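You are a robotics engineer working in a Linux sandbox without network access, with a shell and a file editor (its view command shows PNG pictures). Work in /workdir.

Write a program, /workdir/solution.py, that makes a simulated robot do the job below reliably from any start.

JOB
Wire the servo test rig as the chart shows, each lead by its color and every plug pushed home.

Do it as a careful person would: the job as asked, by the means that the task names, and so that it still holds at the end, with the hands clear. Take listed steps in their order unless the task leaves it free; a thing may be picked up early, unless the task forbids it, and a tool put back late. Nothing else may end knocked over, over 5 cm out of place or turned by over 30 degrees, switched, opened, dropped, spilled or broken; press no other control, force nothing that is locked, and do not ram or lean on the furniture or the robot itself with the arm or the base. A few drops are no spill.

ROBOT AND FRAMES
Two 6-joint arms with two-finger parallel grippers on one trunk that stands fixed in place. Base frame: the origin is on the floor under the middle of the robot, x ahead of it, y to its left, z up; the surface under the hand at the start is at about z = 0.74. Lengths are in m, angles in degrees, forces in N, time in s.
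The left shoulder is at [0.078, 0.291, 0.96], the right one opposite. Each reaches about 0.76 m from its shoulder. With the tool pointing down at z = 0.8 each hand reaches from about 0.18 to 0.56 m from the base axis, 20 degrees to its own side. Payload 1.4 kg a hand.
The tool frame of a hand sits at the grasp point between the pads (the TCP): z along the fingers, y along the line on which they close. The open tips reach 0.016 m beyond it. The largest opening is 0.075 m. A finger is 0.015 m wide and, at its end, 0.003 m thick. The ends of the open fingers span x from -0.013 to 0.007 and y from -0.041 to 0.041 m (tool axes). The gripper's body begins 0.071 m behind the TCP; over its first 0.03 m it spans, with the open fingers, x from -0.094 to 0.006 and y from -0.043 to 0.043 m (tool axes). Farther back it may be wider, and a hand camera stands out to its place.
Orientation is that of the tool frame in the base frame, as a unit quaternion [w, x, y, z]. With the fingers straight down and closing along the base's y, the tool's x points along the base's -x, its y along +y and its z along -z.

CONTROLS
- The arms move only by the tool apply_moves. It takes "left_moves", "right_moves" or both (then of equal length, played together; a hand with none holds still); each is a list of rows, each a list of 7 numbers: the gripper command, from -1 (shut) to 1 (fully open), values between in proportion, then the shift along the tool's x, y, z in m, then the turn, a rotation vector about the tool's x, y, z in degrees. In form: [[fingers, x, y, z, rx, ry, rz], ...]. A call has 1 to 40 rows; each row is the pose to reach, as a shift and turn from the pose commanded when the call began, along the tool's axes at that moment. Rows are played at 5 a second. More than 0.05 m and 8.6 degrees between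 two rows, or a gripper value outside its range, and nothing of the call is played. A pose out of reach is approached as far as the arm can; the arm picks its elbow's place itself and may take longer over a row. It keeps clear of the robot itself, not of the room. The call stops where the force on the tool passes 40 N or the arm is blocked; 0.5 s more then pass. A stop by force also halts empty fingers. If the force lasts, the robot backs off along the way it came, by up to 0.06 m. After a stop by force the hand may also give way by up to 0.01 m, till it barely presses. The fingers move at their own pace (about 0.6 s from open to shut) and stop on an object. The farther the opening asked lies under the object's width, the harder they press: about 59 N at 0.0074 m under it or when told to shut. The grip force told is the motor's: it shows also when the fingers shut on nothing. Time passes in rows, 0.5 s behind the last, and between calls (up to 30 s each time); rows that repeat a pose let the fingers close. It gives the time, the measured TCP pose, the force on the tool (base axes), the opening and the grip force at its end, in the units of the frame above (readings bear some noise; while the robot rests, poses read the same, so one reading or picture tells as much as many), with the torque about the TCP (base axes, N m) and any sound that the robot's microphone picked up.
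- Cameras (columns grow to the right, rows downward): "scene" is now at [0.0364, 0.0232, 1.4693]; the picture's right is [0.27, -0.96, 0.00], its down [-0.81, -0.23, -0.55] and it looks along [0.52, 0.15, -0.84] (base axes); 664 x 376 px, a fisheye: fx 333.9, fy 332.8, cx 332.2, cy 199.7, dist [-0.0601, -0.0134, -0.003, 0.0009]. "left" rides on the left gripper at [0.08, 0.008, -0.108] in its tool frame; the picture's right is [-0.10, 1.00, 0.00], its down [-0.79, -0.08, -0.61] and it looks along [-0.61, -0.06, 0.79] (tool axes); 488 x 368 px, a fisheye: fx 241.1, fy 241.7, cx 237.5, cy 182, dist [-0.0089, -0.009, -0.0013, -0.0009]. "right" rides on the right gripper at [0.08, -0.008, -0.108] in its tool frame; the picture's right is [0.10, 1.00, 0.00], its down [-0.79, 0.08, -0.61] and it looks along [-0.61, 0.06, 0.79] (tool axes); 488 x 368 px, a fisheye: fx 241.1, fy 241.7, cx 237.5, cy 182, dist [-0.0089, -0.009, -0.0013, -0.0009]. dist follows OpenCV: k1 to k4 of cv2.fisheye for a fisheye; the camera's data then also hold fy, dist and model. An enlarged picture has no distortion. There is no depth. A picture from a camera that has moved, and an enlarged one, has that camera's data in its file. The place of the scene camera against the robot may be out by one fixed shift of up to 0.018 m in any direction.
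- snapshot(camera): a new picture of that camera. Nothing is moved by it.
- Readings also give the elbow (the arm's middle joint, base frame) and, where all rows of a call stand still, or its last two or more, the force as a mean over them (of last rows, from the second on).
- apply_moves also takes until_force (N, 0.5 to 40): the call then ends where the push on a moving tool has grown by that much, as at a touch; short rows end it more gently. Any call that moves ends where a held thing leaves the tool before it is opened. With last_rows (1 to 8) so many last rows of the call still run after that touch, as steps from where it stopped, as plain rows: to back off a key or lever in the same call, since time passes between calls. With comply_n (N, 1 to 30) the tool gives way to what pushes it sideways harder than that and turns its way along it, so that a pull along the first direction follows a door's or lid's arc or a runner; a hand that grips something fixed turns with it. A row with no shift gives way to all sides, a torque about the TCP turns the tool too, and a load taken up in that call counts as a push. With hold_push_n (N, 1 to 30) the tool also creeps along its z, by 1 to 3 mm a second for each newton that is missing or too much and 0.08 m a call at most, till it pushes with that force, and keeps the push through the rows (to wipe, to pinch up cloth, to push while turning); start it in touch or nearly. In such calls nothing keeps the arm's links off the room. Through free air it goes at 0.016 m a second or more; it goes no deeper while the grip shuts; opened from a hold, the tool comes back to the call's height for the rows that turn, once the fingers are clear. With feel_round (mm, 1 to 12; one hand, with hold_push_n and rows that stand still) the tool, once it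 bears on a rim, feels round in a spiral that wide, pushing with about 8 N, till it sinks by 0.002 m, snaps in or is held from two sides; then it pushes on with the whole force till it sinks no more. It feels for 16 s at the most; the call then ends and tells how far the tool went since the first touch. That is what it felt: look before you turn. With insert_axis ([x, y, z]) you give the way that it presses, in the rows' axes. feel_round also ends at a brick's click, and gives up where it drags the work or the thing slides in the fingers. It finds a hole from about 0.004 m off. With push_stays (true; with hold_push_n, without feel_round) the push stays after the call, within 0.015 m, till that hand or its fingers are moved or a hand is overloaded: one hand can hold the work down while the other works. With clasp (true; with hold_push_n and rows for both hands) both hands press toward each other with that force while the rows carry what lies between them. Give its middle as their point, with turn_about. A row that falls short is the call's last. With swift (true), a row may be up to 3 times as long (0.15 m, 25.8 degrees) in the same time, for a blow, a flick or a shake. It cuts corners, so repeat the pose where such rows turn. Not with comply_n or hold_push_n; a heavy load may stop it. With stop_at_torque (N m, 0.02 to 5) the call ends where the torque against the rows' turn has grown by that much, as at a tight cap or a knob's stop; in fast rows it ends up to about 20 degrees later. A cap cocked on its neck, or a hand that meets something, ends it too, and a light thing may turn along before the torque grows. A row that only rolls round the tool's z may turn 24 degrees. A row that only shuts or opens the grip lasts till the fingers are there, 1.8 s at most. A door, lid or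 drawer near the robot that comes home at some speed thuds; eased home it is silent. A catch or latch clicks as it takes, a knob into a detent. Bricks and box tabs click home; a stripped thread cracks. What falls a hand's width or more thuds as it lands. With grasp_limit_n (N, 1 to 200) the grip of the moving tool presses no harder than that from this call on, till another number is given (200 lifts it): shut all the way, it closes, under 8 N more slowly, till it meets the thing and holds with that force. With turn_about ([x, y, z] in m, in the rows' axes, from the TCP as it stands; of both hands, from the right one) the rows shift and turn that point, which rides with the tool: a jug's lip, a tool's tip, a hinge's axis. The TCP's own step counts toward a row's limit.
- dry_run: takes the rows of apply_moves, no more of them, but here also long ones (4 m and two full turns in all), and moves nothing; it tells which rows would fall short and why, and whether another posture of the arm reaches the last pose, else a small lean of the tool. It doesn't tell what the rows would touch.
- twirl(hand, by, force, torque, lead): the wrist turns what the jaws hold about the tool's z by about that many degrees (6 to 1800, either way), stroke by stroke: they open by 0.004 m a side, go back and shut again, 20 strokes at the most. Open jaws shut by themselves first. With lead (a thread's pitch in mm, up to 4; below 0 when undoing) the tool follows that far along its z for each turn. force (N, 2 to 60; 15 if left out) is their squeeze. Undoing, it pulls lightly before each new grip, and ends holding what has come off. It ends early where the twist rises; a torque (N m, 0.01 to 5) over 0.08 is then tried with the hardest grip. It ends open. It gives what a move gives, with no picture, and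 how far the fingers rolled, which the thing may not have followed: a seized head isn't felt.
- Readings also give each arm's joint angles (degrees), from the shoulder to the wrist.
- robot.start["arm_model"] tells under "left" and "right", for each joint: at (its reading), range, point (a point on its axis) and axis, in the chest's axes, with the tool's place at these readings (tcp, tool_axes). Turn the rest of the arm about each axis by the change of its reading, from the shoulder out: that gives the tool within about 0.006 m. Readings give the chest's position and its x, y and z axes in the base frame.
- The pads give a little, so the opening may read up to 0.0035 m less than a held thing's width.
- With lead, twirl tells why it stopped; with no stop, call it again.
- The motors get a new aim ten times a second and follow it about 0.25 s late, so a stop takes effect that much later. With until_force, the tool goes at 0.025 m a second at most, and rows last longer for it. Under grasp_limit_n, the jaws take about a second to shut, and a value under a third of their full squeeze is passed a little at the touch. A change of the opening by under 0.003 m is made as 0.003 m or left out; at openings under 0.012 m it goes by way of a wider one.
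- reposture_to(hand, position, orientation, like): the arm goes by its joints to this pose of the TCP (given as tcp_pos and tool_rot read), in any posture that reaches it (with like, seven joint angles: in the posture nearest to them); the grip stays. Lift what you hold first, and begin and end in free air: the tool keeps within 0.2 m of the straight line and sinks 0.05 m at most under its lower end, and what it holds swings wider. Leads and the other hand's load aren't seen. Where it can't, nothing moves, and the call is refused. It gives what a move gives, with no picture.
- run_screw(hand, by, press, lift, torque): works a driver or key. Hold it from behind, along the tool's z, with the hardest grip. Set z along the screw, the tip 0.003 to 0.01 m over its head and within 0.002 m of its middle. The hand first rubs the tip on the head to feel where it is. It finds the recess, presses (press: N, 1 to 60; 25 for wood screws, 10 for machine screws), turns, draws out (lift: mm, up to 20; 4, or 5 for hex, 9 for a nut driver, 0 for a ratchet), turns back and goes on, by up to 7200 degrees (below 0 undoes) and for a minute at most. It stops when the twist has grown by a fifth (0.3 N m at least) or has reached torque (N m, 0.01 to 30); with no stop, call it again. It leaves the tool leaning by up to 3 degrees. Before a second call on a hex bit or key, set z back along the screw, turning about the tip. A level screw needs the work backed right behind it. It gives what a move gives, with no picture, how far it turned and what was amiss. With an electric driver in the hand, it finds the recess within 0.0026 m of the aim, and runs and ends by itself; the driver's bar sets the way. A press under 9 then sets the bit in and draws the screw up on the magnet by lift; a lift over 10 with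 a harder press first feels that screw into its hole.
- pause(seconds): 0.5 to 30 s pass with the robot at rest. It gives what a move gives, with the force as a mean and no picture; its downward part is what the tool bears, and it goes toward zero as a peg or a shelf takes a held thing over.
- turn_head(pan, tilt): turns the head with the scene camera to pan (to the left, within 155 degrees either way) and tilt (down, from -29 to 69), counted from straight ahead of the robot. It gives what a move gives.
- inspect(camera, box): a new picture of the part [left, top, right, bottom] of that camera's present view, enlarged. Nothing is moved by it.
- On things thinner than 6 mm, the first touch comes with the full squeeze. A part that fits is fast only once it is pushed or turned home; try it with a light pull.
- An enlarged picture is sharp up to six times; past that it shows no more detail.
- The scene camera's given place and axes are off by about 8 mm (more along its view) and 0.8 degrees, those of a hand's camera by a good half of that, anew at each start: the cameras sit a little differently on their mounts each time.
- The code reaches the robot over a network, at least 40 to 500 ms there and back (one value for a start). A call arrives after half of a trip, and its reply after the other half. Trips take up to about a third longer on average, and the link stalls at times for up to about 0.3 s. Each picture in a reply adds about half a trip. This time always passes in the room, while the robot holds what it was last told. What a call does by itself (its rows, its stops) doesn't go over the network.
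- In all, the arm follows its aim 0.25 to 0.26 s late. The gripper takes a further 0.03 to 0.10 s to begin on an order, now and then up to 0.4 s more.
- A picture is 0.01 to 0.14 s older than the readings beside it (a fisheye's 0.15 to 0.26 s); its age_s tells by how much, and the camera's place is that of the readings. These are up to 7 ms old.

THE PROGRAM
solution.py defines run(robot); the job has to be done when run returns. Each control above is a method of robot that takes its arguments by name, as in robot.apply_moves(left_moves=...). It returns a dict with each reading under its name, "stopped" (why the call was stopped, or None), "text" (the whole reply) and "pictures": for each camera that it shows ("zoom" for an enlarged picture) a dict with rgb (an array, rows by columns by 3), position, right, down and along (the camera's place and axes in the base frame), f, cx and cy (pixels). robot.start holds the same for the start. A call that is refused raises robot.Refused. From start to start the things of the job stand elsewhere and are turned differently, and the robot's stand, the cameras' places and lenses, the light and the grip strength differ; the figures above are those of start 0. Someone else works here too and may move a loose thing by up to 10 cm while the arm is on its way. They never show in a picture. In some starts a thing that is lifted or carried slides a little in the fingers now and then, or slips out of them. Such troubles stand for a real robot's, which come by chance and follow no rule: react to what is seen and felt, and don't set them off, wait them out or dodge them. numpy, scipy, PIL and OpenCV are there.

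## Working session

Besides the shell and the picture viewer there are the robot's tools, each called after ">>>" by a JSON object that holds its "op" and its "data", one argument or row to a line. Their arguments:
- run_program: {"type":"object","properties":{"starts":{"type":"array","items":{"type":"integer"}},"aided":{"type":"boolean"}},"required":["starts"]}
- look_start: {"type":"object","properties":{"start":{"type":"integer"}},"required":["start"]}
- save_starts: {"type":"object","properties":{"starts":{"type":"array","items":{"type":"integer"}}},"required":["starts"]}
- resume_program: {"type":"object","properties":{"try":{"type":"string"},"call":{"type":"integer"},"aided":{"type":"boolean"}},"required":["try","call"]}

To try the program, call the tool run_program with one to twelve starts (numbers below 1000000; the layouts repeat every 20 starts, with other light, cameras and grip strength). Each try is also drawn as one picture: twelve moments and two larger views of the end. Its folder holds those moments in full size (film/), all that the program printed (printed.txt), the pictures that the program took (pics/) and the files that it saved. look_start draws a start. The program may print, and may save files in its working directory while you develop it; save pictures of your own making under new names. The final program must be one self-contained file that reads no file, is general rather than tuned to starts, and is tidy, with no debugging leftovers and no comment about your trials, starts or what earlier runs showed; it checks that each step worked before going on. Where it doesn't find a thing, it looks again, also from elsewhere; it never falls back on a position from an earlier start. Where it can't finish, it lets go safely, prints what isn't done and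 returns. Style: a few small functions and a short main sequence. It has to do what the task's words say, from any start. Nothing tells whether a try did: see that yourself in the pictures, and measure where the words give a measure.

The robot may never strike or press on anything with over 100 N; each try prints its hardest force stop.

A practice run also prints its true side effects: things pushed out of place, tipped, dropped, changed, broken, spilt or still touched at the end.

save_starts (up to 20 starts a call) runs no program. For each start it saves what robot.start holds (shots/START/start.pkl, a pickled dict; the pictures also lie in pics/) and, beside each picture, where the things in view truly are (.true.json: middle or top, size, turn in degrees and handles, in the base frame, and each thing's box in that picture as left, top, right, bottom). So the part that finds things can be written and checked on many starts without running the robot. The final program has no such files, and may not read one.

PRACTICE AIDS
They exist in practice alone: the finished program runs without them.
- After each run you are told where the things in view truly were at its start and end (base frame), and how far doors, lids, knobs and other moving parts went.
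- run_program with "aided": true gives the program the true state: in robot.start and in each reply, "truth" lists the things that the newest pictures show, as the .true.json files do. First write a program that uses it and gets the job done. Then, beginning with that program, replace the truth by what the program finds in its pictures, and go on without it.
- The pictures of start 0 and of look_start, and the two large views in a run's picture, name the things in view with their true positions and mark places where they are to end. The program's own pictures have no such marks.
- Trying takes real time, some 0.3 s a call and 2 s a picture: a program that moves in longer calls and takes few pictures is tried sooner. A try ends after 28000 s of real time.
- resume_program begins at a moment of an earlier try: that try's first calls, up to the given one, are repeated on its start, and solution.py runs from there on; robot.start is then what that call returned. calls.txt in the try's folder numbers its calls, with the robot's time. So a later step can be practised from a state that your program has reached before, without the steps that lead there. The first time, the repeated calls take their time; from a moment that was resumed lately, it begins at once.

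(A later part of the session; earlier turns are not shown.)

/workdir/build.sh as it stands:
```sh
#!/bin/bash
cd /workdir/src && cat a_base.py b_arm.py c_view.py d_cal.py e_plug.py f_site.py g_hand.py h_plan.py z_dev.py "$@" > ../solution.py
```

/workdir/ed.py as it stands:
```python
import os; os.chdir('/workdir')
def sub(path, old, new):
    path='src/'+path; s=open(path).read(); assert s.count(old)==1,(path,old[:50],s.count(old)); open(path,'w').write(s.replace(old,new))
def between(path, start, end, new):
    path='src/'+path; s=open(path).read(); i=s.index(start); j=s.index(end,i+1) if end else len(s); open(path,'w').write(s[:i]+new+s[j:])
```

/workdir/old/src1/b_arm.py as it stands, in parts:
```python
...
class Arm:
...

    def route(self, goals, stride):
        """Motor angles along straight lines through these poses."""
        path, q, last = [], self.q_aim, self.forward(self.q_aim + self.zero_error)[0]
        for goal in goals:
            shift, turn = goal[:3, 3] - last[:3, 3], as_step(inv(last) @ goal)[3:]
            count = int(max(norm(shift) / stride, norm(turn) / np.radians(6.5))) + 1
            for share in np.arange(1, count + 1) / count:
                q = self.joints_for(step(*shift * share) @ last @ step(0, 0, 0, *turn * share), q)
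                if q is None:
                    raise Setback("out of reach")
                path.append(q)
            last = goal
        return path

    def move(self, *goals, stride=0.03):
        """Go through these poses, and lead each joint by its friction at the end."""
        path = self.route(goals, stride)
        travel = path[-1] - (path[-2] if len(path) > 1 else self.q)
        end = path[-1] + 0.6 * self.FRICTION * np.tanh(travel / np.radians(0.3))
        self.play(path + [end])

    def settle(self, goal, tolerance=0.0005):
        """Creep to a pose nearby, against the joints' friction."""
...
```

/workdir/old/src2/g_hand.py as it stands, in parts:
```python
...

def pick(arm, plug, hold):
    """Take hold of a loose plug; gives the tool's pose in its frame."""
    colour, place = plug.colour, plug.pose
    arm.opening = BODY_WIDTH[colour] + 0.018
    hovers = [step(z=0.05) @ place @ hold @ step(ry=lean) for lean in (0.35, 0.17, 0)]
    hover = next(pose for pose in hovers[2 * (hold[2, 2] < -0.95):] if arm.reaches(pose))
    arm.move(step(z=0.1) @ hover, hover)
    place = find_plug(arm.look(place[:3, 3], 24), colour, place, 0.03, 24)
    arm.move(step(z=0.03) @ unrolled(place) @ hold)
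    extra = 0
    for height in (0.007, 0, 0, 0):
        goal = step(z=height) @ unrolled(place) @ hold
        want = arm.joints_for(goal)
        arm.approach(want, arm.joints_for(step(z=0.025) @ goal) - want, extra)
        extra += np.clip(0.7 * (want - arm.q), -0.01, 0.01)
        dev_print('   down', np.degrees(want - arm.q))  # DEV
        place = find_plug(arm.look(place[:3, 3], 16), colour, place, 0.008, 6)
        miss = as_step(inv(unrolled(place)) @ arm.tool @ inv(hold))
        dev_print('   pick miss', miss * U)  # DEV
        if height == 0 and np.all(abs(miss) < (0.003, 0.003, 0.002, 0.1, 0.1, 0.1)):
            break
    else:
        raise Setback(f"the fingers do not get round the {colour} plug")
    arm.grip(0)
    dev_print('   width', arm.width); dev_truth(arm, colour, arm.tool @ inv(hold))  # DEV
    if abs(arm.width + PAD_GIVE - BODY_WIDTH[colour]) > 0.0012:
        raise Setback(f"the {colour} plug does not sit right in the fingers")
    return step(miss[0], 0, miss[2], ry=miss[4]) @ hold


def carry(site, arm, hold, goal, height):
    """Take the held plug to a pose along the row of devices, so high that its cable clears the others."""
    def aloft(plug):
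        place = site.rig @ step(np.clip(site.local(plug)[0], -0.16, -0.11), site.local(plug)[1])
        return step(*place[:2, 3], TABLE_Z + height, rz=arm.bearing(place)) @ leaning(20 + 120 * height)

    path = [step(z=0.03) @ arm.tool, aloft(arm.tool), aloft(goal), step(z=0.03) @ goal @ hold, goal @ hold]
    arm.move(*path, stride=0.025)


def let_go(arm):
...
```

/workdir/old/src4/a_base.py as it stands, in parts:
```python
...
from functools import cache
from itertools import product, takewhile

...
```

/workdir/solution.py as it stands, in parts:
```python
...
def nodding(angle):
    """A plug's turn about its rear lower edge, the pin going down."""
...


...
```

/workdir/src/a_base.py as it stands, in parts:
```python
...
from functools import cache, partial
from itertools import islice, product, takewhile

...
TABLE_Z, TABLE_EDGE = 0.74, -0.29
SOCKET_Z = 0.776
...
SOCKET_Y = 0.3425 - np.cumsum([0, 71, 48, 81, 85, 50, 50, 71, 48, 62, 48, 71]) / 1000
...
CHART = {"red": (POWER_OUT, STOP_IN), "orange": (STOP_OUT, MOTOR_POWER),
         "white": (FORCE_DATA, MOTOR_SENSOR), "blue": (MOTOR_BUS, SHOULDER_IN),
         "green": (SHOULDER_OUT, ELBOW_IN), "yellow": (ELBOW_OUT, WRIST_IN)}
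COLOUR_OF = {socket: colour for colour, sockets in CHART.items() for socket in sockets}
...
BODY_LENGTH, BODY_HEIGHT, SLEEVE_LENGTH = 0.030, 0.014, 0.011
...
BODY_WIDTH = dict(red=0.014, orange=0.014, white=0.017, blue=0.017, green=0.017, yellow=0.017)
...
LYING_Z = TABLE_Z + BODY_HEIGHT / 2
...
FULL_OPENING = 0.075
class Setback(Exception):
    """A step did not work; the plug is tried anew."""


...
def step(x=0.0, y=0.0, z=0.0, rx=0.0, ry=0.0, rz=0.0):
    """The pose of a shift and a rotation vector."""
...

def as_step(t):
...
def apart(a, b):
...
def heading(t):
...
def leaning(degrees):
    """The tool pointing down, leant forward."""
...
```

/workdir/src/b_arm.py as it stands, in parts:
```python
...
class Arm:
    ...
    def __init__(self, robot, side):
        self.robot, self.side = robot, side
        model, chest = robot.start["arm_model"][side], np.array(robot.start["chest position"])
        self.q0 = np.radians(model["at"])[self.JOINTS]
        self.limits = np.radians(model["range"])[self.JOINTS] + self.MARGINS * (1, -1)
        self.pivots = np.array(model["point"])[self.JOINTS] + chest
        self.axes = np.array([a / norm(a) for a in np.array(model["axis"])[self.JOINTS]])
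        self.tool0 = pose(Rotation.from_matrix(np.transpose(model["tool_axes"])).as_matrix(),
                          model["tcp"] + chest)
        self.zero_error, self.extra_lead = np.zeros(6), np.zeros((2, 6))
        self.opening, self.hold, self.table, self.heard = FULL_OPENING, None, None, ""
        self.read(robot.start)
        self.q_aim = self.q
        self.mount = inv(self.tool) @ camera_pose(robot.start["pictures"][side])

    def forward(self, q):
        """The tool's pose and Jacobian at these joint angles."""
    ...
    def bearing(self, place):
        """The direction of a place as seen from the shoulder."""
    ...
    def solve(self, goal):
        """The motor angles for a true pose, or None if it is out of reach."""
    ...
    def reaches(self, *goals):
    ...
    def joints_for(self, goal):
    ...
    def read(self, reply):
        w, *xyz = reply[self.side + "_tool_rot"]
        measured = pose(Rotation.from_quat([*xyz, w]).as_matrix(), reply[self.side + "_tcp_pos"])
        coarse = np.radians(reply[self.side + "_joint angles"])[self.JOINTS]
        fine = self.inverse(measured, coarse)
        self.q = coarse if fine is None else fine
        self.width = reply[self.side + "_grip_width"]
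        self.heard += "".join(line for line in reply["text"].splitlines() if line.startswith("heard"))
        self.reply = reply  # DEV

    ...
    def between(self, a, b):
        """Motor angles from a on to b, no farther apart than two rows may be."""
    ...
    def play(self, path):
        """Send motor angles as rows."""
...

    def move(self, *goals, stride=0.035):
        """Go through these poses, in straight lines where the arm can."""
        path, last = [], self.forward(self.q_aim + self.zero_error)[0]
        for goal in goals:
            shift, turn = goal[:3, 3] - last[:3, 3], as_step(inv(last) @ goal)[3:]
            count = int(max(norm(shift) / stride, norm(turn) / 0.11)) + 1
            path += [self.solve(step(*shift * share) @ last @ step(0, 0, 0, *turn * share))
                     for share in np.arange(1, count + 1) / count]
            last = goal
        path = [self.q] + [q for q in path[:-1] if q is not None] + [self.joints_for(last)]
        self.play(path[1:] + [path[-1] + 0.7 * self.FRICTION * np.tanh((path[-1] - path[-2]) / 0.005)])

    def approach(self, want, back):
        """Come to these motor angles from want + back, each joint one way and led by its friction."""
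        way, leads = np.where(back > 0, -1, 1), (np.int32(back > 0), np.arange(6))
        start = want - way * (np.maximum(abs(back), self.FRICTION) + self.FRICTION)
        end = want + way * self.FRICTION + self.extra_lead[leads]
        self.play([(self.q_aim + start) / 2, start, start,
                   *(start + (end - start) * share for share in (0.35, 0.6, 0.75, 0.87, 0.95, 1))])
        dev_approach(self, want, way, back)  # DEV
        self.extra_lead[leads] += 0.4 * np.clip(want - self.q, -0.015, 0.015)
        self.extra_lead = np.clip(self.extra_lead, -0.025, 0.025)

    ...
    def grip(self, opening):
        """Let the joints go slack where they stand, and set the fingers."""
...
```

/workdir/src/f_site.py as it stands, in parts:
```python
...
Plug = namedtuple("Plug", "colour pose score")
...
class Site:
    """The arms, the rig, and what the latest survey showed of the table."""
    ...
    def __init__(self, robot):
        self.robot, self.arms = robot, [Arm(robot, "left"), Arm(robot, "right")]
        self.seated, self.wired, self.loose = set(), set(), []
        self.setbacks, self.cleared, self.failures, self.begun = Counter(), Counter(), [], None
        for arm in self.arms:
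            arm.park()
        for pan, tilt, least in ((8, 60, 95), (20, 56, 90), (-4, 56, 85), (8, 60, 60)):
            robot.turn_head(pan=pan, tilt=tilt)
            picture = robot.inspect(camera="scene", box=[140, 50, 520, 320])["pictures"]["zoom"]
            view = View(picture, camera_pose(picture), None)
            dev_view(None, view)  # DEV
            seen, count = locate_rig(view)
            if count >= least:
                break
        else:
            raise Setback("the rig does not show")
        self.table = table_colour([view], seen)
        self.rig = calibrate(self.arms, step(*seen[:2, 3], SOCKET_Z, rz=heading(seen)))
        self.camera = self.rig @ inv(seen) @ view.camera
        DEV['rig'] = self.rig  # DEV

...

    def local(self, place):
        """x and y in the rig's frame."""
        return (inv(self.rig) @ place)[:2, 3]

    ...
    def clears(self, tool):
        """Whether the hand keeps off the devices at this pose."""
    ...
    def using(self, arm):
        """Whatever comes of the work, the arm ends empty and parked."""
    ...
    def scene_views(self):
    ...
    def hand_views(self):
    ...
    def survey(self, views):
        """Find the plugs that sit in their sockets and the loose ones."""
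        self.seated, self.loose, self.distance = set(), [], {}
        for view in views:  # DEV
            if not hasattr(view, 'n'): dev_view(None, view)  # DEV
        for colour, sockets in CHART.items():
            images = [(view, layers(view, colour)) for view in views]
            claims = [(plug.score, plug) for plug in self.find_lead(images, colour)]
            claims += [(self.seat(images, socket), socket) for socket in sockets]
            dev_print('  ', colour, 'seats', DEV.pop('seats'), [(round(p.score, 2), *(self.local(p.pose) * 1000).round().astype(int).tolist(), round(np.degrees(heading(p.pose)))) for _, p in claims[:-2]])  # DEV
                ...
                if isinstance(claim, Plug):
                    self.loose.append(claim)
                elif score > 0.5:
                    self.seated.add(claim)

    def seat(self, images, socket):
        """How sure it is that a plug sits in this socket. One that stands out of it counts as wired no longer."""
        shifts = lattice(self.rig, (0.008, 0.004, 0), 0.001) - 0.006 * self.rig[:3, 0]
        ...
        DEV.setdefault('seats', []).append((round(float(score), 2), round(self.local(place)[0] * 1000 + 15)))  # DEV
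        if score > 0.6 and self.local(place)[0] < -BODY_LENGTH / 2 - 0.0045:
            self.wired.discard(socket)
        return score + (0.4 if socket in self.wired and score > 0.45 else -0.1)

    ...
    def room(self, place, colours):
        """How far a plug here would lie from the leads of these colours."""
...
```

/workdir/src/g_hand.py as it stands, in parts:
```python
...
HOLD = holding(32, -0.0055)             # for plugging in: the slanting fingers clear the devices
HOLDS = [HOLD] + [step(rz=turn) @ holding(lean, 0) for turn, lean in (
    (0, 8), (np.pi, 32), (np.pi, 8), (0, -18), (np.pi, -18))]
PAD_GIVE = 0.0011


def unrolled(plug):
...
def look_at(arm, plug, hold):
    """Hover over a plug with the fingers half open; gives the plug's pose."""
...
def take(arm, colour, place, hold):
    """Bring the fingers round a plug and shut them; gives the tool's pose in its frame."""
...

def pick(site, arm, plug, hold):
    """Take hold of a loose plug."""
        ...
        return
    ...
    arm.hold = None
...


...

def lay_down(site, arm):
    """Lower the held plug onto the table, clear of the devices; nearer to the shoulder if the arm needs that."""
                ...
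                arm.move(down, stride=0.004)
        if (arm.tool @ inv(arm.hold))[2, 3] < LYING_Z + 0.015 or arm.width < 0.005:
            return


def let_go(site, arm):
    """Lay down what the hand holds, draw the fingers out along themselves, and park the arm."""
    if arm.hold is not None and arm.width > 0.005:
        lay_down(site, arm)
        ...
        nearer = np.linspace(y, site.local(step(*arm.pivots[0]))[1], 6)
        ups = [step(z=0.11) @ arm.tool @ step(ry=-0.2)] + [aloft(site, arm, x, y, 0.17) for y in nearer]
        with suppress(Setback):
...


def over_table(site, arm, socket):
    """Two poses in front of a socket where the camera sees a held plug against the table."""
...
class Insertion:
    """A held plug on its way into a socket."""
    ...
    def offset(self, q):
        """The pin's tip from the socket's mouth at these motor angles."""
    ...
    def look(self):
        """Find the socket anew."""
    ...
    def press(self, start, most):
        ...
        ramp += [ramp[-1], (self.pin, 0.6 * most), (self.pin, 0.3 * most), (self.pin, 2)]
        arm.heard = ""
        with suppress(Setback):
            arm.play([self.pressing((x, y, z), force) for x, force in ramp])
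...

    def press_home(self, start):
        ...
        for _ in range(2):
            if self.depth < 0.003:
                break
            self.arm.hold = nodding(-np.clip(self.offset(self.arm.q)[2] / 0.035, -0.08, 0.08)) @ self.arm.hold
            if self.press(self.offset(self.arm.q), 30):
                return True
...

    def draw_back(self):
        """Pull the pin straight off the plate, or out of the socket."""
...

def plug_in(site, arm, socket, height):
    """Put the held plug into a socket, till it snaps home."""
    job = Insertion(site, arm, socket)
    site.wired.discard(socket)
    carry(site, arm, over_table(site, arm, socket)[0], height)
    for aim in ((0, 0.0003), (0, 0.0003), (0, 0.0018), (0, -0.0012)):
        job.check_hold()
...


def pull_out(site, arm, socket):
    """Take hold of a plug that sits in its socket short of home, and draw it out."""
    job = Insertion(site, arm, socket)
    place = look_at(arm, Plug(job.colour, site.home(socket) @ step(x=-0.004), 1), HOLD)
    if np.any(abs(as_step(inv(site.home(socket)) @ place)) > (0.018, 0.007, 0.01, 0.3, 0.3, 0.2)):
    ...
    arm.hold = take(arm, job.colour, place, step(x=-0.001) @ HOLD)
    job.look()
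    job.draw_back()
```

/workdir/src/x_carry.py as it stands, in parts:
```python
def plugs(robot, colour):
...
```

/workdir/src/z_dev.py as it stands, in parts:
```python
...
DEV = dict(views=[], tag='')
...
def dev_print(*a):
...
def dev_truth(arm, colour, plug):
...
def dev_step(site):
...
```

View /workdir/tmp/a.png

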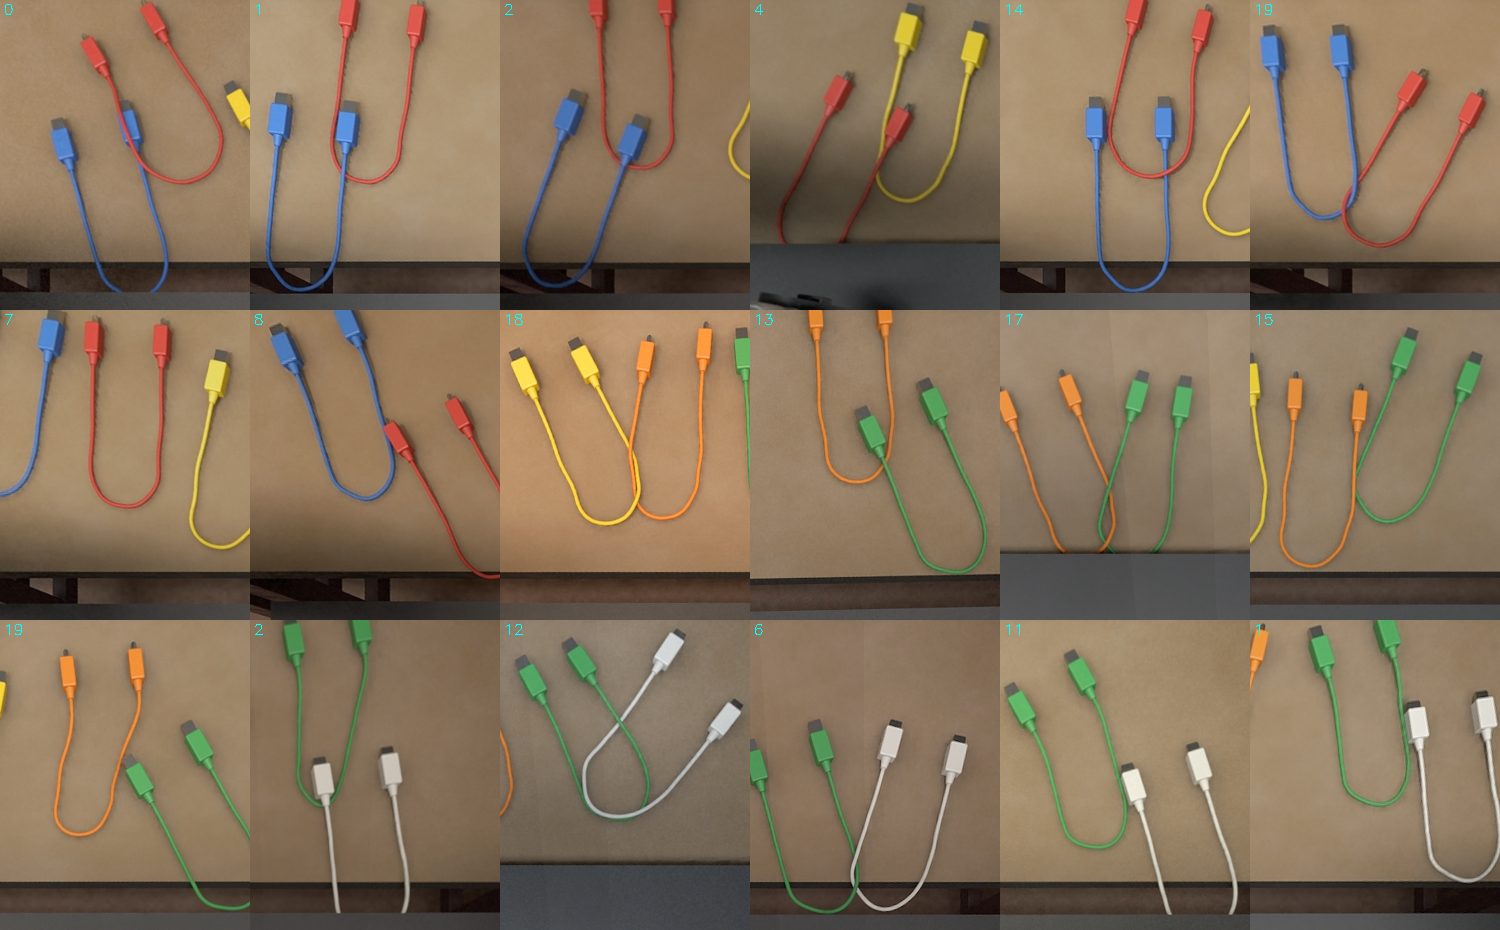

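```bash
cd /workdir && cp -r src old/src5 && cat > tmp/e.py <<'E'
from ed import *
between('b_arm.py', '''    def move(self, *goals''', '''    def approach(self''', '''    def route(self, goals, stride):
        """Motor angles through these poses, in straight lines where the arm can."""
        path, last = [], self.forward(self.q_aim + self.zero_error)[0]
        for goal in goals:
            shift, turn = goal[:3, 3] - last[:3, 3], as_step(inv(last) @ goal)[3:]
            count = int(max(norm(shift) / stride, norm(turn) / 0.11)) + 1
            path += [self.solve(step(*shift * share) @ last @ step(0, 0, 0, *turn * share))
                     for share in np.arange(1, count + 1) / count]
            last = goal
        return [q for q in path[:-1] if q is not None] + [self.joints_for(last)]

    def move(self, *goals, stride=0.035):
        path = [self.q] + self.route(goals, stride)
        self.play(path[1:] + [path[-1] + 0.7 * self.FRICTION * np.tanh((path[-1] - path[-2]) / 0.005)])

    def glide(self, *goals, stride=0.025):
        """A move smoothed over the six rows that a hanging lead takes for a swing, so that it hangs still."""
        path = self.route(goals, stride)
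        path = [self.q_aim] * 5 + path + path[-1:] * 5
        self.play([np.mean(path[row:row + 6], axis=0) for row in range(len(path) - 5)])

''')
sub('b_arm.py', '''        self.opening, self.hold, self.table, self.heard = FULL_OPENING, None, None, ""
''', '''        self.opening, self.hold, self.table, self.heard = FULL_OPENING, None, None, set()
''')
sub('b_arm.py', '''        self.heard += "".join(line for line in reply["text"].splitlines() if line.startswith("heard"))
''', '''        self.heard |= {sound for line in reply["text"].splitlines() for sound in ("snap", "pop")
                       if line.startswith("heard") and sound in line}
''')
sub('g_hand.py', '''        arm.heard = ""
''', '''        arm.heard.discard("snap")
''')
# ---- site
sub('f_site.py', '''self.setbacks, self.cleared, self.failures, self.begun = Counter(), Counter(), [], None''', '''self.setbacks, self.resets, self.failures, self.begun = Counter(), Counter(), [], None''')
sub('f_site.py', '''        """How sure it is that a plug sits in this socket. One that stands out of it counts as wired no longer."""''',
 '''        """How sure it is that a plug sits in this socket. If one was heard to pop out, see whether it was this."""''')
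sub('f_site.py', '''        if score > 0.6 and self.local(place)[0] < -BODY_LENGTH / 2 - 0.0045:
''', '''        stands_out = score < 0.45 or self.local(place)[0] < -BODY_LENGTH / 2 - 0.0035
        if stands_out and any("pop" in arm.heard for arm in self.arms):
''')
sub('f_site.py', '''                elif score > 0.5:
                    self.seated.add(claim)
''', '''                elif score > 0.5:
                    self.seated.add(claim)
        for arm in self.arms:
            arm.heard.clear()
''')
# ---- hand
between('g_hand.py', '''def pick(site''', '''def lay_down(''', '''def pick(arm, plug, hold):
    """Take hold of a loose plug."""
    hold = take(arm, plug.colour, look_at(arm, plug, hold), hold)
    dev_print('   width', arm.width); dev_truth(arm, plug.colour, arm.tool @ inv(hold))  # DEV
    if abs(arm.width + PAD_GIVE - BODY_WIDTH[plug.colour]) > 0.0012:
        on_side = abs(arm.width + PAD_GIVE - BODY_HEIGHT) < 0.0008
        raise (DeadEnd if on_side else Setback)(f"the {plug.colour} plug does not sit right in the fingers")
    arm.hold = hold


def pinch(arm, cable, hold):
    """Take hold of a cable, with the fingertips set lightly on the table."""
    arm.opening = 0.03
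    goal = step(z=TABLE_Z - LYING_Z) @ cable.pose @ hold
    arm.move(step(z=0.15) @ goal @ step(ry=-0.2), step(z=0.03) @ goal)
    want = arm.joints_for(goal)
    arm.approach(want, arm.joints_for(step(z=0.015) @ goal) - want)
    arm.grip(0)
    dev_print('   pinched', arm.width, (arm.tool - goal)[:3, 3] * 1000)  # DEV
    if not 0.0015 < arm.width < 0.005:
        raise Setback(f"the {cable.colour} cable is not in the fingers")
    arm.hold = hold


def aloft(site, arm, x, y, height, turn=None):
    """The tool so high over this point of the rig's frame, tipped up as the wrist needs it there.
    It points away from the shoulder, or as near to the given turn as the arm can."""
    place = site.rig @ step(np.clip(x, -0.16, -0.075), y)
    easy = arm.bearing(place)
    poses = [step(*place[:2, 3], TABLE_Z + height, rz=angle) @ leaning(20 + 125 * height)
             for angle in np.linspace(easy if turn is None else turn, easy, 7)]
    return next(filter(arm.reaches, poses), poses[-1])


def carry(site, arm, goal):
    """Take the tool to a pose near by, just over the cables; the lead's other end stays where it is."""
    here, there = (np.minimum(site.local(place), (-0.11, np.inf)) for place in (arm.tool, goal))
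    arm.move(step(z=0.03) @ arm.tool, aloft(site, arm, *0.8 * here + 0.2 * there, 0.11),
             aloft(site, arm, *there, 0.11), step(z=0.03) @ goal, goal, stride=0.025)


def hoist(site, arm, foot):
    """Lift a lead till it hangs free, over the place where its other end lies."""
    x, y = site.local(foot)
    arm.glide(step(z=0.06) @ arm.tool, aloft(site, arm, x + 0.025, y, HANG, 0), stride=0.02)
    if arm.width < 0.0015:
        raise Setback("the lead has slipped out")


def landing(site, arm, spot, aside):
    """The way down to a spot for a hanging lead, whose other end is to touch down so far to the spot's left.
    Drawn a little back and aside, that end falls over the way that the cable is bent, and lies flat."""
    y = site.local(spot)[1]
    return [aloft(site, arm, x, y + share * aside, height, heading(spot)) for x, share, height in (
        (-0.08, 1, HANG), (-0.08, 1, 0.37), (-0.115, 0.6, 0.32), (-0.125, 0.3, 0.2), (-0.105, 0, 0.08))]


def land(site, arm, spot, aside):
    above, *down = landing(site, arm, spot, aside)
    arm.glide(above)
    dev_hang(site, arm, spot, aside, above)  # DEV
    arm.glide(*down, stride=0.015)


''')
sub('g_hand.py', '''PAD_GIVE = 0.0011
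''', '''PAD_GIVE = 0.0011
HANG = 0.41                             # the height from which a lead hangs clear of the table
''')
sub('a_base.py', '''    """A step did not work; the plug is tried anew."""
''', '''    """A step did not work; it may be tried again."""
    weight = 1


class DeadEnd(Setback):
    """A step cannot work while things lie as they do."""
    weight = 3
''')
sub('g_hand.py', '''< LYING_Z + 0.015 or arm.width < 0.005:''', '''< LYING_Z + 0.015 or arm.width < 0.0015:''')
sub('g_hand.py', '''    if arm.hold is not None and arm.width > 0.005:''', '''    if arm.hold is not None and arm.width > 0.0015:''')
sub('g_hand.py', '''[aloft(site, arm, x, y, 0.17) for y in nearer]''', '''[aloft(site, arm, min(x, -0.11), y, 0.17) for y in nearer]''')
sub('g_hand.py', '''            if self.depth < 0.003:
                break
            self.arm.hold = nodding(-np.clip(self.offset(self.arm.q)[2] / 0.035, -0.08, 0.08)) @ self.arm.hold
''', '''            depth, _, rise = self.offset(self.arm.q)
            if not 0.003 < depth < self.pin + 0.003 or abs(rise) > 0.005:
                break
            self.arm.hold = nodding(-np.clip(rise / 0.035, -0.08, 0.08)) @ self.arm.hold
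''')
sub('g_hand.py', '''def plug_in(site, arm, socket, height):
    """Put the held plug into a socket, till it snaps home."""
    job = Insertion(site, arm, socket)
    site.wired.discard(socket)
    carry(site, arm, over_table(site, arm, socket)[0], height)
''', '''def plug_in(site, arm, socket):
    """Put the plug that is held in front of a socket into it, till it snaps home."""
    job = Insertion(site, arm, socket)
    site.wired.discard(socket)
''')
sub('g_hand.py', '''    """Take hold of a plug that sits in its socket short of home, and draw it out."""''', '''    """Take hold of a plug that sits in its socket, and draw it out."""''')
sub('g_hand.py', '''step(x=-0.004), 1), HOLD)''', '''step(x=-0.002), 1), HOLD)''')
sub('g_hand.py', '''    job.look()
    job.draw_back()
''', '''    job.look()
    site.wired.discard(socket)
    job.draw_back()
    arm.heard.discard("pop")
''')
E
python3 tmp/e.py
cat >> src/z_dev.py <<'E'
def dev_hang(site, arm, spot, aside, above):
    dev_print('   LAND', arm.side, site.local(spot) * 1000, 'aside', round(aside * 1000), 'heading', round(np.degrees(heading(above @ inv(leaning(20 + 125 * HANG))))))
E
cat > src/h_plan.py <<'E'


# ---------------------------------------------------------------- ways to move a lead

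def ends_of(site, colour):
    """This lead's loose plugs from left to right."""
    return sorted((plug for plug in site.loose if plug.colour == colour), key=lambda plug: -site.local(plug.pose)[1])


def partner_of(site, plug):
    return next((other for other in ends_of(site, plug.colour) if other is not plug), None)


def failed(site, plug):
    """How often it has failed to move this plug from where it lies."""
    return sum(other.colour == plug.colour and apart(other.pose, plug.pose) < 0.025 for other in site.failures)


def crowding(site, place, colour, wanted):
    """How much less room than is wanted the other leads leave a plug here."""
    return max(wanted - site.room(place, set(CHART) - {colour}), 0)


def on_table(site, x, y, turn=0.0):
    return site.rig @ step(x, y, LYING_Z - SOCKET_Z, rz=turn)


def can_hold(site, arm, place, hold):
    """Whether an arm can take a plug here, even if it lies a little otherwise than it seems to."""
    others = [step(*shift) @ place @ step(rz=turn) @ hold for shift, turn in (
        ((0, 0, 0.055), 0), ((-0.012, 0.005, 0), 0.1), ((-0.012, -0.005, 0), -0.1))]
    return site.clears(place @ hold) and arm.reaches(place @ hold, *others)


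def takers(site, socket):
    """The arms that can press a plug into this socket, the best first; after many setbacks, the other one."""
    home = site.home(socket)
    needed = [step(x, y, z) @ home @ HOLD for x, z in ((0.012, 0), (0, 0.055), (-0.08, 0.015)) for y in (-0.01, 0.01)]
    arms = [arm for arm in site.arms if arm.reaches(*needed, *over_table(site, arm, socket))]
    arms.sort(key=lambda arm: abs(arm.bearing(home)))
    return arms[::-1] if site.setbacks[COLOUR_OF[socket]] // 4 % 2 else arms


def must_hang(site, plug, goal):
    """Whether the lead has to be hoisted: its other end is neither in a socket nor lies handy near the goal."""
    partner = partner_of(site, plug)
    if site.seated & set(CHART[plug.colour]):
        return False
    return partner is None or failed(site, partner) >= 3 or apart(partner.pose, goal) > 0.24


def side_of(site, plug):
    """1 if the cable bends to this plug's left, else -1. Where that is in doubt, both are tried in turn."""
    partner, turns = partner_of(site, plug), (-1) ** site.resets[plug.colour]
    if partner is None:
        return turns
    return (1 if (inv(plug.pose) @ partner.pose)[1, 3] > 0 else -1) * (turns if failed(site, partner) >= 3 else 1)


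def touchdowns(site, colour, y, side):
    """How far aside of y a hanging lead's other end may touch down, with a cost for what it would lie on."""
    return sorted((10 * crowding(site, on_table(site, -0.13, y + side * lies, side * 0.5), colour, 0.04)
                   + abs(aside - 0.11) / 2 + (abs(y + side * lies) > 0.55), side * aside)
                  for aside, lies in ((0.06, 0.075), (0.09, 0.09), (0.12, 0.105), (0.16, 0.14), (0.2, 0.175)))


def can_land(site, arm, spot, aside):
    """Whether the arm can lay a lead out so, without turning its other end towards the table's edge."""
    poses = landing(site, arm, spot, aside)
    return arm.reaches(*poses) and all(-0.7 < np.sign(aside) * heading(tool @ step(ry=np.pi / 2).T) < 0.3
                                       for tool in poses)


def touchdown(site, arm, colour, spot, side):
    """The best of the touchdowns that this arm can make, or None."""
    options = touchdowns(site, colour, site.local(spot)[1], side)
    return next((option for option in options if can_land(site, arm, spot, option[1])), None)


def free_spots(site, plug, y):
    """Poses near y to lay this plug at, with their costs, the best first: on bare table, within its cable's reach."""
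    others = [other.pose for other in site.loose if other is not plug]
    ends = [site.home(socket) for socket in site.seated & set(CHART[plug.colour])]
    spots = []
    for place in product((-0.075, -0.095, -0.125, -0.155), np.arange(-0.54, 0.541, 0.02)):
        spot = on_table(site, *place)
        cost = apart(spot, on_table(site, -0.095, y)) + 10 * crowding(site, spot, plug.colour, 0.03)
        if must_hang(site, plug, spot):
            cost += 0.02 + 0.3 * touchdowns(site, plug.colour, place[1], side_of(site, plug))[0][0]
        else:
            cost += 3 * max(0.02 - site.room(spot, [plug.colour]), 0)
        if all(apart(spot, other) > 0.05 for other in others) and all(apart(spot, end) < 0.3 for end in ends):
            spots += [(cost + 0.05 * abs(turn), spot @ step(rz=turn)) for turn in (0, 0.5, -0.5, 1, -1, 1.5, -1.5)]
    return sorted(spots, key=lambda entry: entry[0])[:600]


def transfer(site, plug, y, arms):
    """Lay a plug near y, so that one of these arms can then pick it up for plugging in."""
    spots, side, ways = free_spots(site, plug, y), side_of(site, plug), []
    usable = cache(lambda index: any(can_hold(site, arm, spots[index][1], HOLD) for arm in arms))
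    for arm, (rank, hold) in product(site.arms, enumerate(HOLDS)):
        for index, (cost, spot) in enumerate(spots if can_hold(site, arm, plug.pose, hold) else []):
            hangs = must_hang(site, plug, spot)
            if hangs and hold[0, 0] > 0 or not usable(index) or not can_hold(site, arm, spot, hold):
                continue
            down = touchdown(site, arm, plug.colour, spot, side) if hangs else (0, 0)
            if down:
                ways.append((cost + 0.03 * rank + 0.03 * abs(arm.bearing(plug.pose)), arm, hold, spot, down[1]))
                break
    if not ways:
        raise DeadEnd(f"no hand can move the {plug.colour} plug")
    _, arm, hold, spot, aside = sorted(ways, key=lambda way: way[0])[failed(site, plug) % len(ways)]
    dev_print('TRANSFER', plug.colour, site.local(plug.pose) * 1000, '->', site.local(spot) * 1000, round(np.degrees(heading(spot))), arm.side, [h is hold for h in HOLDS].index(True), aside)  # DEV
    with site.using(arm):
        pick(arm, plug, hold)
        bring(site, arm, plug, spot, aside, step(z=0.012) @ spot @ arm.hold)


def bring(site, arm, plug, spot, aside, goal):
    """Take a plug that was just picked to a goal over this spot; with a touchdown aside, by way of a hoist."""
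    if not aside:
        return carry(site, arm, goal)
    partner = partner_of(site, plug)
    site.resets[plug.colour] += partner is None or failed(site, partner) >= 3
    hoist(site, arm, (partner or plug).pose)
    site.forget(plug.colour)
    land(site, arm, spot, aside)
    arm.move(goal, stride=0.02)


def direct_way(site, plug, socket):
    """The cost, arm and touchdown for taking a plug straight to its socket, or None."""
    spot = on_table(site, -0.095, SOCKET_Y[socket])
    for arm in takers(site, socket):
        if can_hold(site, arm, plug.pose, HOLD):
            hangs = must_hang(site, plug, site.home(socket))
            down = touchdown(site, arm, plug.colour, spot, side_of(site, plug)) if hangs else (0, 0)
            if down:
                return down[0], arm, down[1]
    return None


def wire(site, plug, socket):
    """Bring a plug into its socket, or to where the socket's arm can take it."""
    site.begun, way = plug.colour, direct_way(site, plug, socket)
    if way is None or failed(site, plug) % 3 == 2:
        return transfer(site, plug, SOCKET_Y[socket], takers(site, socket))
    _, arm, aside = way
    dev_print('WIRE', plug.colour, site.local(plug.pose) * 1000, '->', socket, arm.side, 'bearing', round(np.degrees(arm.bearing(site.home(socket)))), aside)  # DEV
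    with site.using(arm):
        pick(arm, plug, HOLD)
        bring(site, arm, plug, on_table(site, -0.095, SOCKET_Y[socket]), aside, over_table(site, arm, socket)[0])
        plug_in(site, arm, socket)


def rewire(site, plug, socket):
    """Pull a plug out and put it in anew. If its lead's other end is loose, the lead is laid out anew on the way."""
    other, spot = sum(CHART[plug.colour]) - socket, on_table(site, -0.095, SOCKET_Y[socket])
    side = np.sign(other - socket) * -(-1) ** site.resets[plug.colour]
    for arm in takers(site, socket)[:1]:
        dev_print('PRESS', plug.colour, socket, arm.side)  # DEV
        with site.using(arm):
            pull_out(site, arm, socket)
            if other not in site.seated:
                down = touchdown(site, arm, plug.colour, spot, side) or (0, side * 0.06)
                site.resets[plug.colour] += 1
                hoist(site, arm, spot)
                site.forget(plug.colour)
                land(site, arm, spot, down[1])
            plug_in(site, arm, socket)


def clear_stretch(site, colour):
    """A stretch of this lead's cable that lies by itself, far from its plugs; given as a plug's pose along it."""
    cells, stretches = site.MAP[site.distance[colour] == 0][:, :2], []
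    for middle in cells[::3]:
        round_about = cells[norm(cells - middle, axis=1) < 0.016]
        if len(round_about) > 10 and -0.27 < middle[0] < -0.07:
            (across, along), axes = np.linalg.eigh(np.cov(round_about.T))
            cable = Plug(colour, on_table(site, *round_about.mean(0), np.arctan2(axes[1, 1], axes[0, 1])), 1)
            far = min([apart(cable.pose, plug.pose) for plug in ends_of(site, colour)], default=0)
            if across < along / 8:
                stretches.append((10 * crowding(site, cable.pose, colour, 0.025) - far + failed(site, cable) / 10, cable))
    return min(stretches, key=lambda entry: entry[0], default=(0, None))[1]


def shake_out(site, cable, y):
    """Lift a lead whose plugs cannot be taken by its cable, and let it down on the barest stretch of table near y."""
    def cost(side):
        return abs(side - y) / 10 + sum(crowding(site, on_table(site, -0.14, side + reach), cable.colour, 0.06)
                                        for reach in (-0.14, -0.07, 0, 0, 0.07, 0.14))

    spots = [on_table(site, -0.14, side) for side in sorted(np.arange(-0.42, 0.43, 0.02), key=cost)]
    arms = sorted(site.arms, key=lambda arm: abs(arm.bearing(cable.pose)))
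    for hold, arm, flip in product((HOLDS[1], HOLDS[4]), arms, (0, np.pi)):
        if can_hold(site, arm, cable.pose @ step(rz=flip), hold):
            for spot in spots:
                if can_hold(site, arm, spot, hold) and can_land(site, arm, spot, 0):
                    dev_print('SHAKE', cable.colour, site.local(cable.pose) * 1000, '->', site.local(spot) * 1000, arm.side)  # DEV
                    with site.using(arm):
                        pinch(arm, cable._replace(pose=cable.pose @ step(rz=flip)), hold)
                        hoist(site, arm, cable.pose)
                        site.forget(cable.colour)
                        land(site, arm, spot, 0)
                        return arm.move(step(z=0.012) @ spot @ hold)
    raise DeadEnd(f"no hand can take the {cable.colour} cable")


# ---------------------------------------------------------------- what to do next

Step = namedtuple("Step", "cost action plug target")


def span_of(site, colour):
    """The least and the greatest y of a lead's loose plugs."""
    sides = [site.local(plug.pose)[1] for plug in ends_of(site, colour)]
    return np.array([min(sides), max(sides)])


def untouched(site):
    """The leads that lie on the table with neither end in a socket, from right to left."""
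    leads = [colour for colour in CHART if ends_of(site, colour) and not site.seated & set(CHART[colour])]
    return sorted(leads, key=lambda colour: span_of(site, colour).mean())


def covers(site, colour):
    """How far other leads reach under where this one will lie."""
    left, right = SOCKET_Y[list(CHART[colour])] + (0.02, -0.02)
    spans = [span_of(site, other) + (-0.02, 0.02) for other in untouched(site) if other != colour]
    return sum(max(min(left, high) - max(right, low), 0) for low, high in spans)


def parking(site, colour):
    """Where a lead's plugs go, outer first, if it is the outermost, has to wait, and lies in another's way."""
    row = untouched(site)
    way = (row[-1:] == [colour]) - (row[:1] == [colour])
    edge = max((way * SOCKET_Y[socket] for other in row if other != colour for socket in CHART[other]), default=0)
    if edge < 0.3 or covers(site, colour) < 0.02 or min(way * span_of(site, colour)) > edge + 0.05:
        return []
    *outer, inner = ends_of(site, colour)[::way]
    if outer and way * site.local(outer[0].pose)[1] > edge + 0.12:
        return [(inner, way * (edge + 0.08)), (outer[0], way * (edge + 0.19))]
    return [(plug, way * (edge + 0.16)) for plug in outer] + [(inner, way * (edge + 0.08))]


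def urgency(site, colour):
    """Finish what is begun; then make room at the table's ends; then take the lead that covers least."""
    if colour == site.begun or site.seated & set(CHART[colour]):
        rank = 0
    elif colour not in untouched(site):
        rank = 4
    elif parking(site, colour):
        rank = 1
    else:
        trip = abs(SOCKET_Y[list(CHART[colour])].mean() - span_of(site, colour).mean())
        rank = 2 + 10 * covers(site, colour) + 2 * trip
    return rank + site.setbacks[colour] // 8 * 3


def wiring(site, colour):
    """A step for each loose plug of a lead. The end that has farther to go leads, so that the cable makes no loop."""
    sockets = [socket for socket in CHART[colour] if socket not in site.seated]
    for plug, socket in zip(ends_of(site, colour), sockets):
        trails = (SOCKET_Y[sockets].mean() > span_of(site, colour).mean()) != (socket == sockets[0])
        way = direct_way(site, plug, socket)
        if must_hang(site, plug, site.home(socket)):
            yield Step(0.05 * trails + (way[0] if way else 0.25) + 4 * crowding(site, plug.pose, colour, 0.03),
                       wire, plug, socket)
        else:
            yield Step(0.7 * trails, wire, plug, socket)


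def steps_for(site, colour):
    """What can be done for a lead: move a loose plug; failing that, take it by a seated one or by its cable."""
    seated = site.seated & set(CHART[colour])
    steps = [Step(0.9 if socket in site.wired else -1, rewire, Plug(colour, site.home(socket), 1), socket)
             for socket in seated if len(seated) == 1 or socket not in site.wired]
    parked = [] if colour == site.begun or colour not in untouched(site) else parking(site, colour)
    steps += [Step(0.5 * order, partial(transfer, arms=site.arms), *move) for order, move in enumerate(parked)]
    steps += [] if parked else wiring(site, colour)
    if not seated and all(failed(site, one.plug) >= 3 for one in steps) and (cable := clear_stretch(site, colour)):
        steps.append(Step(0.9, shake_out, cable, parked[0][1] if parked else SOCKET_Y[list(CHART[colour])].mean()))
    return steps


def next_step(site):
    for colour in sorted({COLOUR_OF[socket] for socket in site.undone}, key=lambda colour: urgency(site, colour)):
        steps = steps_for(site, colour) if site.setbacks[colour] < 24 else []
        if steps:
            return min(steps, key=lambda one: one.cost + failed(site, one.plug) // 3)
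    return None


def wire_rig(site):
    """Look, take a step and look again, till every plug is home; gives the sockets where that is not so."""
    for steps_left in range(90, -1, -1):
        dev_step(site)  # DEV
        site.survey(site.scene_views())
        if site.undone and not site.loose:
            site.survey(site.hand_views())
        todo = next_step(site) if steps_left else None
        if todo is None:
            return site.undone
        try:
            todo.action(site, todo.plug, todo.target)
        except Setback as setback:
            dev_print('SETBACK', todo.plug.colour, setback)  # DEV
            site.setbacks[todo.plug.colour] += 1
            site.failures += [todo.plug] * setback.weight
        if sum(site.setbacks.values()) > 14 or steps_left < 45: return site.undone  # DEV


def run(robot):
    try:
        undone = wire_rig(Site(robot))
    except Setback as setback:
        print("Not done:", setback)
        return
    for socket in undone:
        print(f"Not done: no {COLOUR_OF[socket]} plug is home in socket {socket + 1} from the left")
    if not undone:
        print("All twelve plugs have snapped home and are seen in their sockets.")
E
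cat > tmp/e.py <<'E'
from ed import *
sub('f_site.py', '''    def local(self, place):''', '''    def forget(self, colour):
        """A lead has been laid out anew, so what failed with it before tells nothing now."""
        self.failures = [plug for plug in self.failures if plug.colour != colour]

    def local(self, place):''')
sub('h_plan.py', '''all(-0.7 < np.sign(aside) * heading(tool @ step(ry=np.pi / 2).T) < 0.3
                                       for tool in poses)''', '''all(-0.7 < np.sign(aside) * heading(tool @ inv(leaning(0))) < 0.3 for tool in poses)''')
sub('a_base.py', 'from itertools import islice, product, takewhile', 'from itertools import product, takewhile')
E
python3 tmp/e.py; ./build.sh; python3 -c "
from solution import *
for l in (20,45,71): print(heading(step(rz=.4)@leaning(l)@inv(leaning(0))), [round(h[0,0],2) for h in HOLDS])"
```

```text
0.4 [np.float64(-0.85), np.float64(-0.99), np.float64(0.85), np.float64(0.99), np.float64(-0.95), np.float64(0.95)]
0.4 [np.float64(-0.85), np.float64(-0.99), np.float64(0.85), np.float64(0.99), np.float64(-0.95), np.float64(0.95)]
0.4000000000000001 [np.float64(-0.85), np.float64(-0.99), np.float64(0.85), np.float64(0.99), np.float64(-0.95), np.float64(0.95)]
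```

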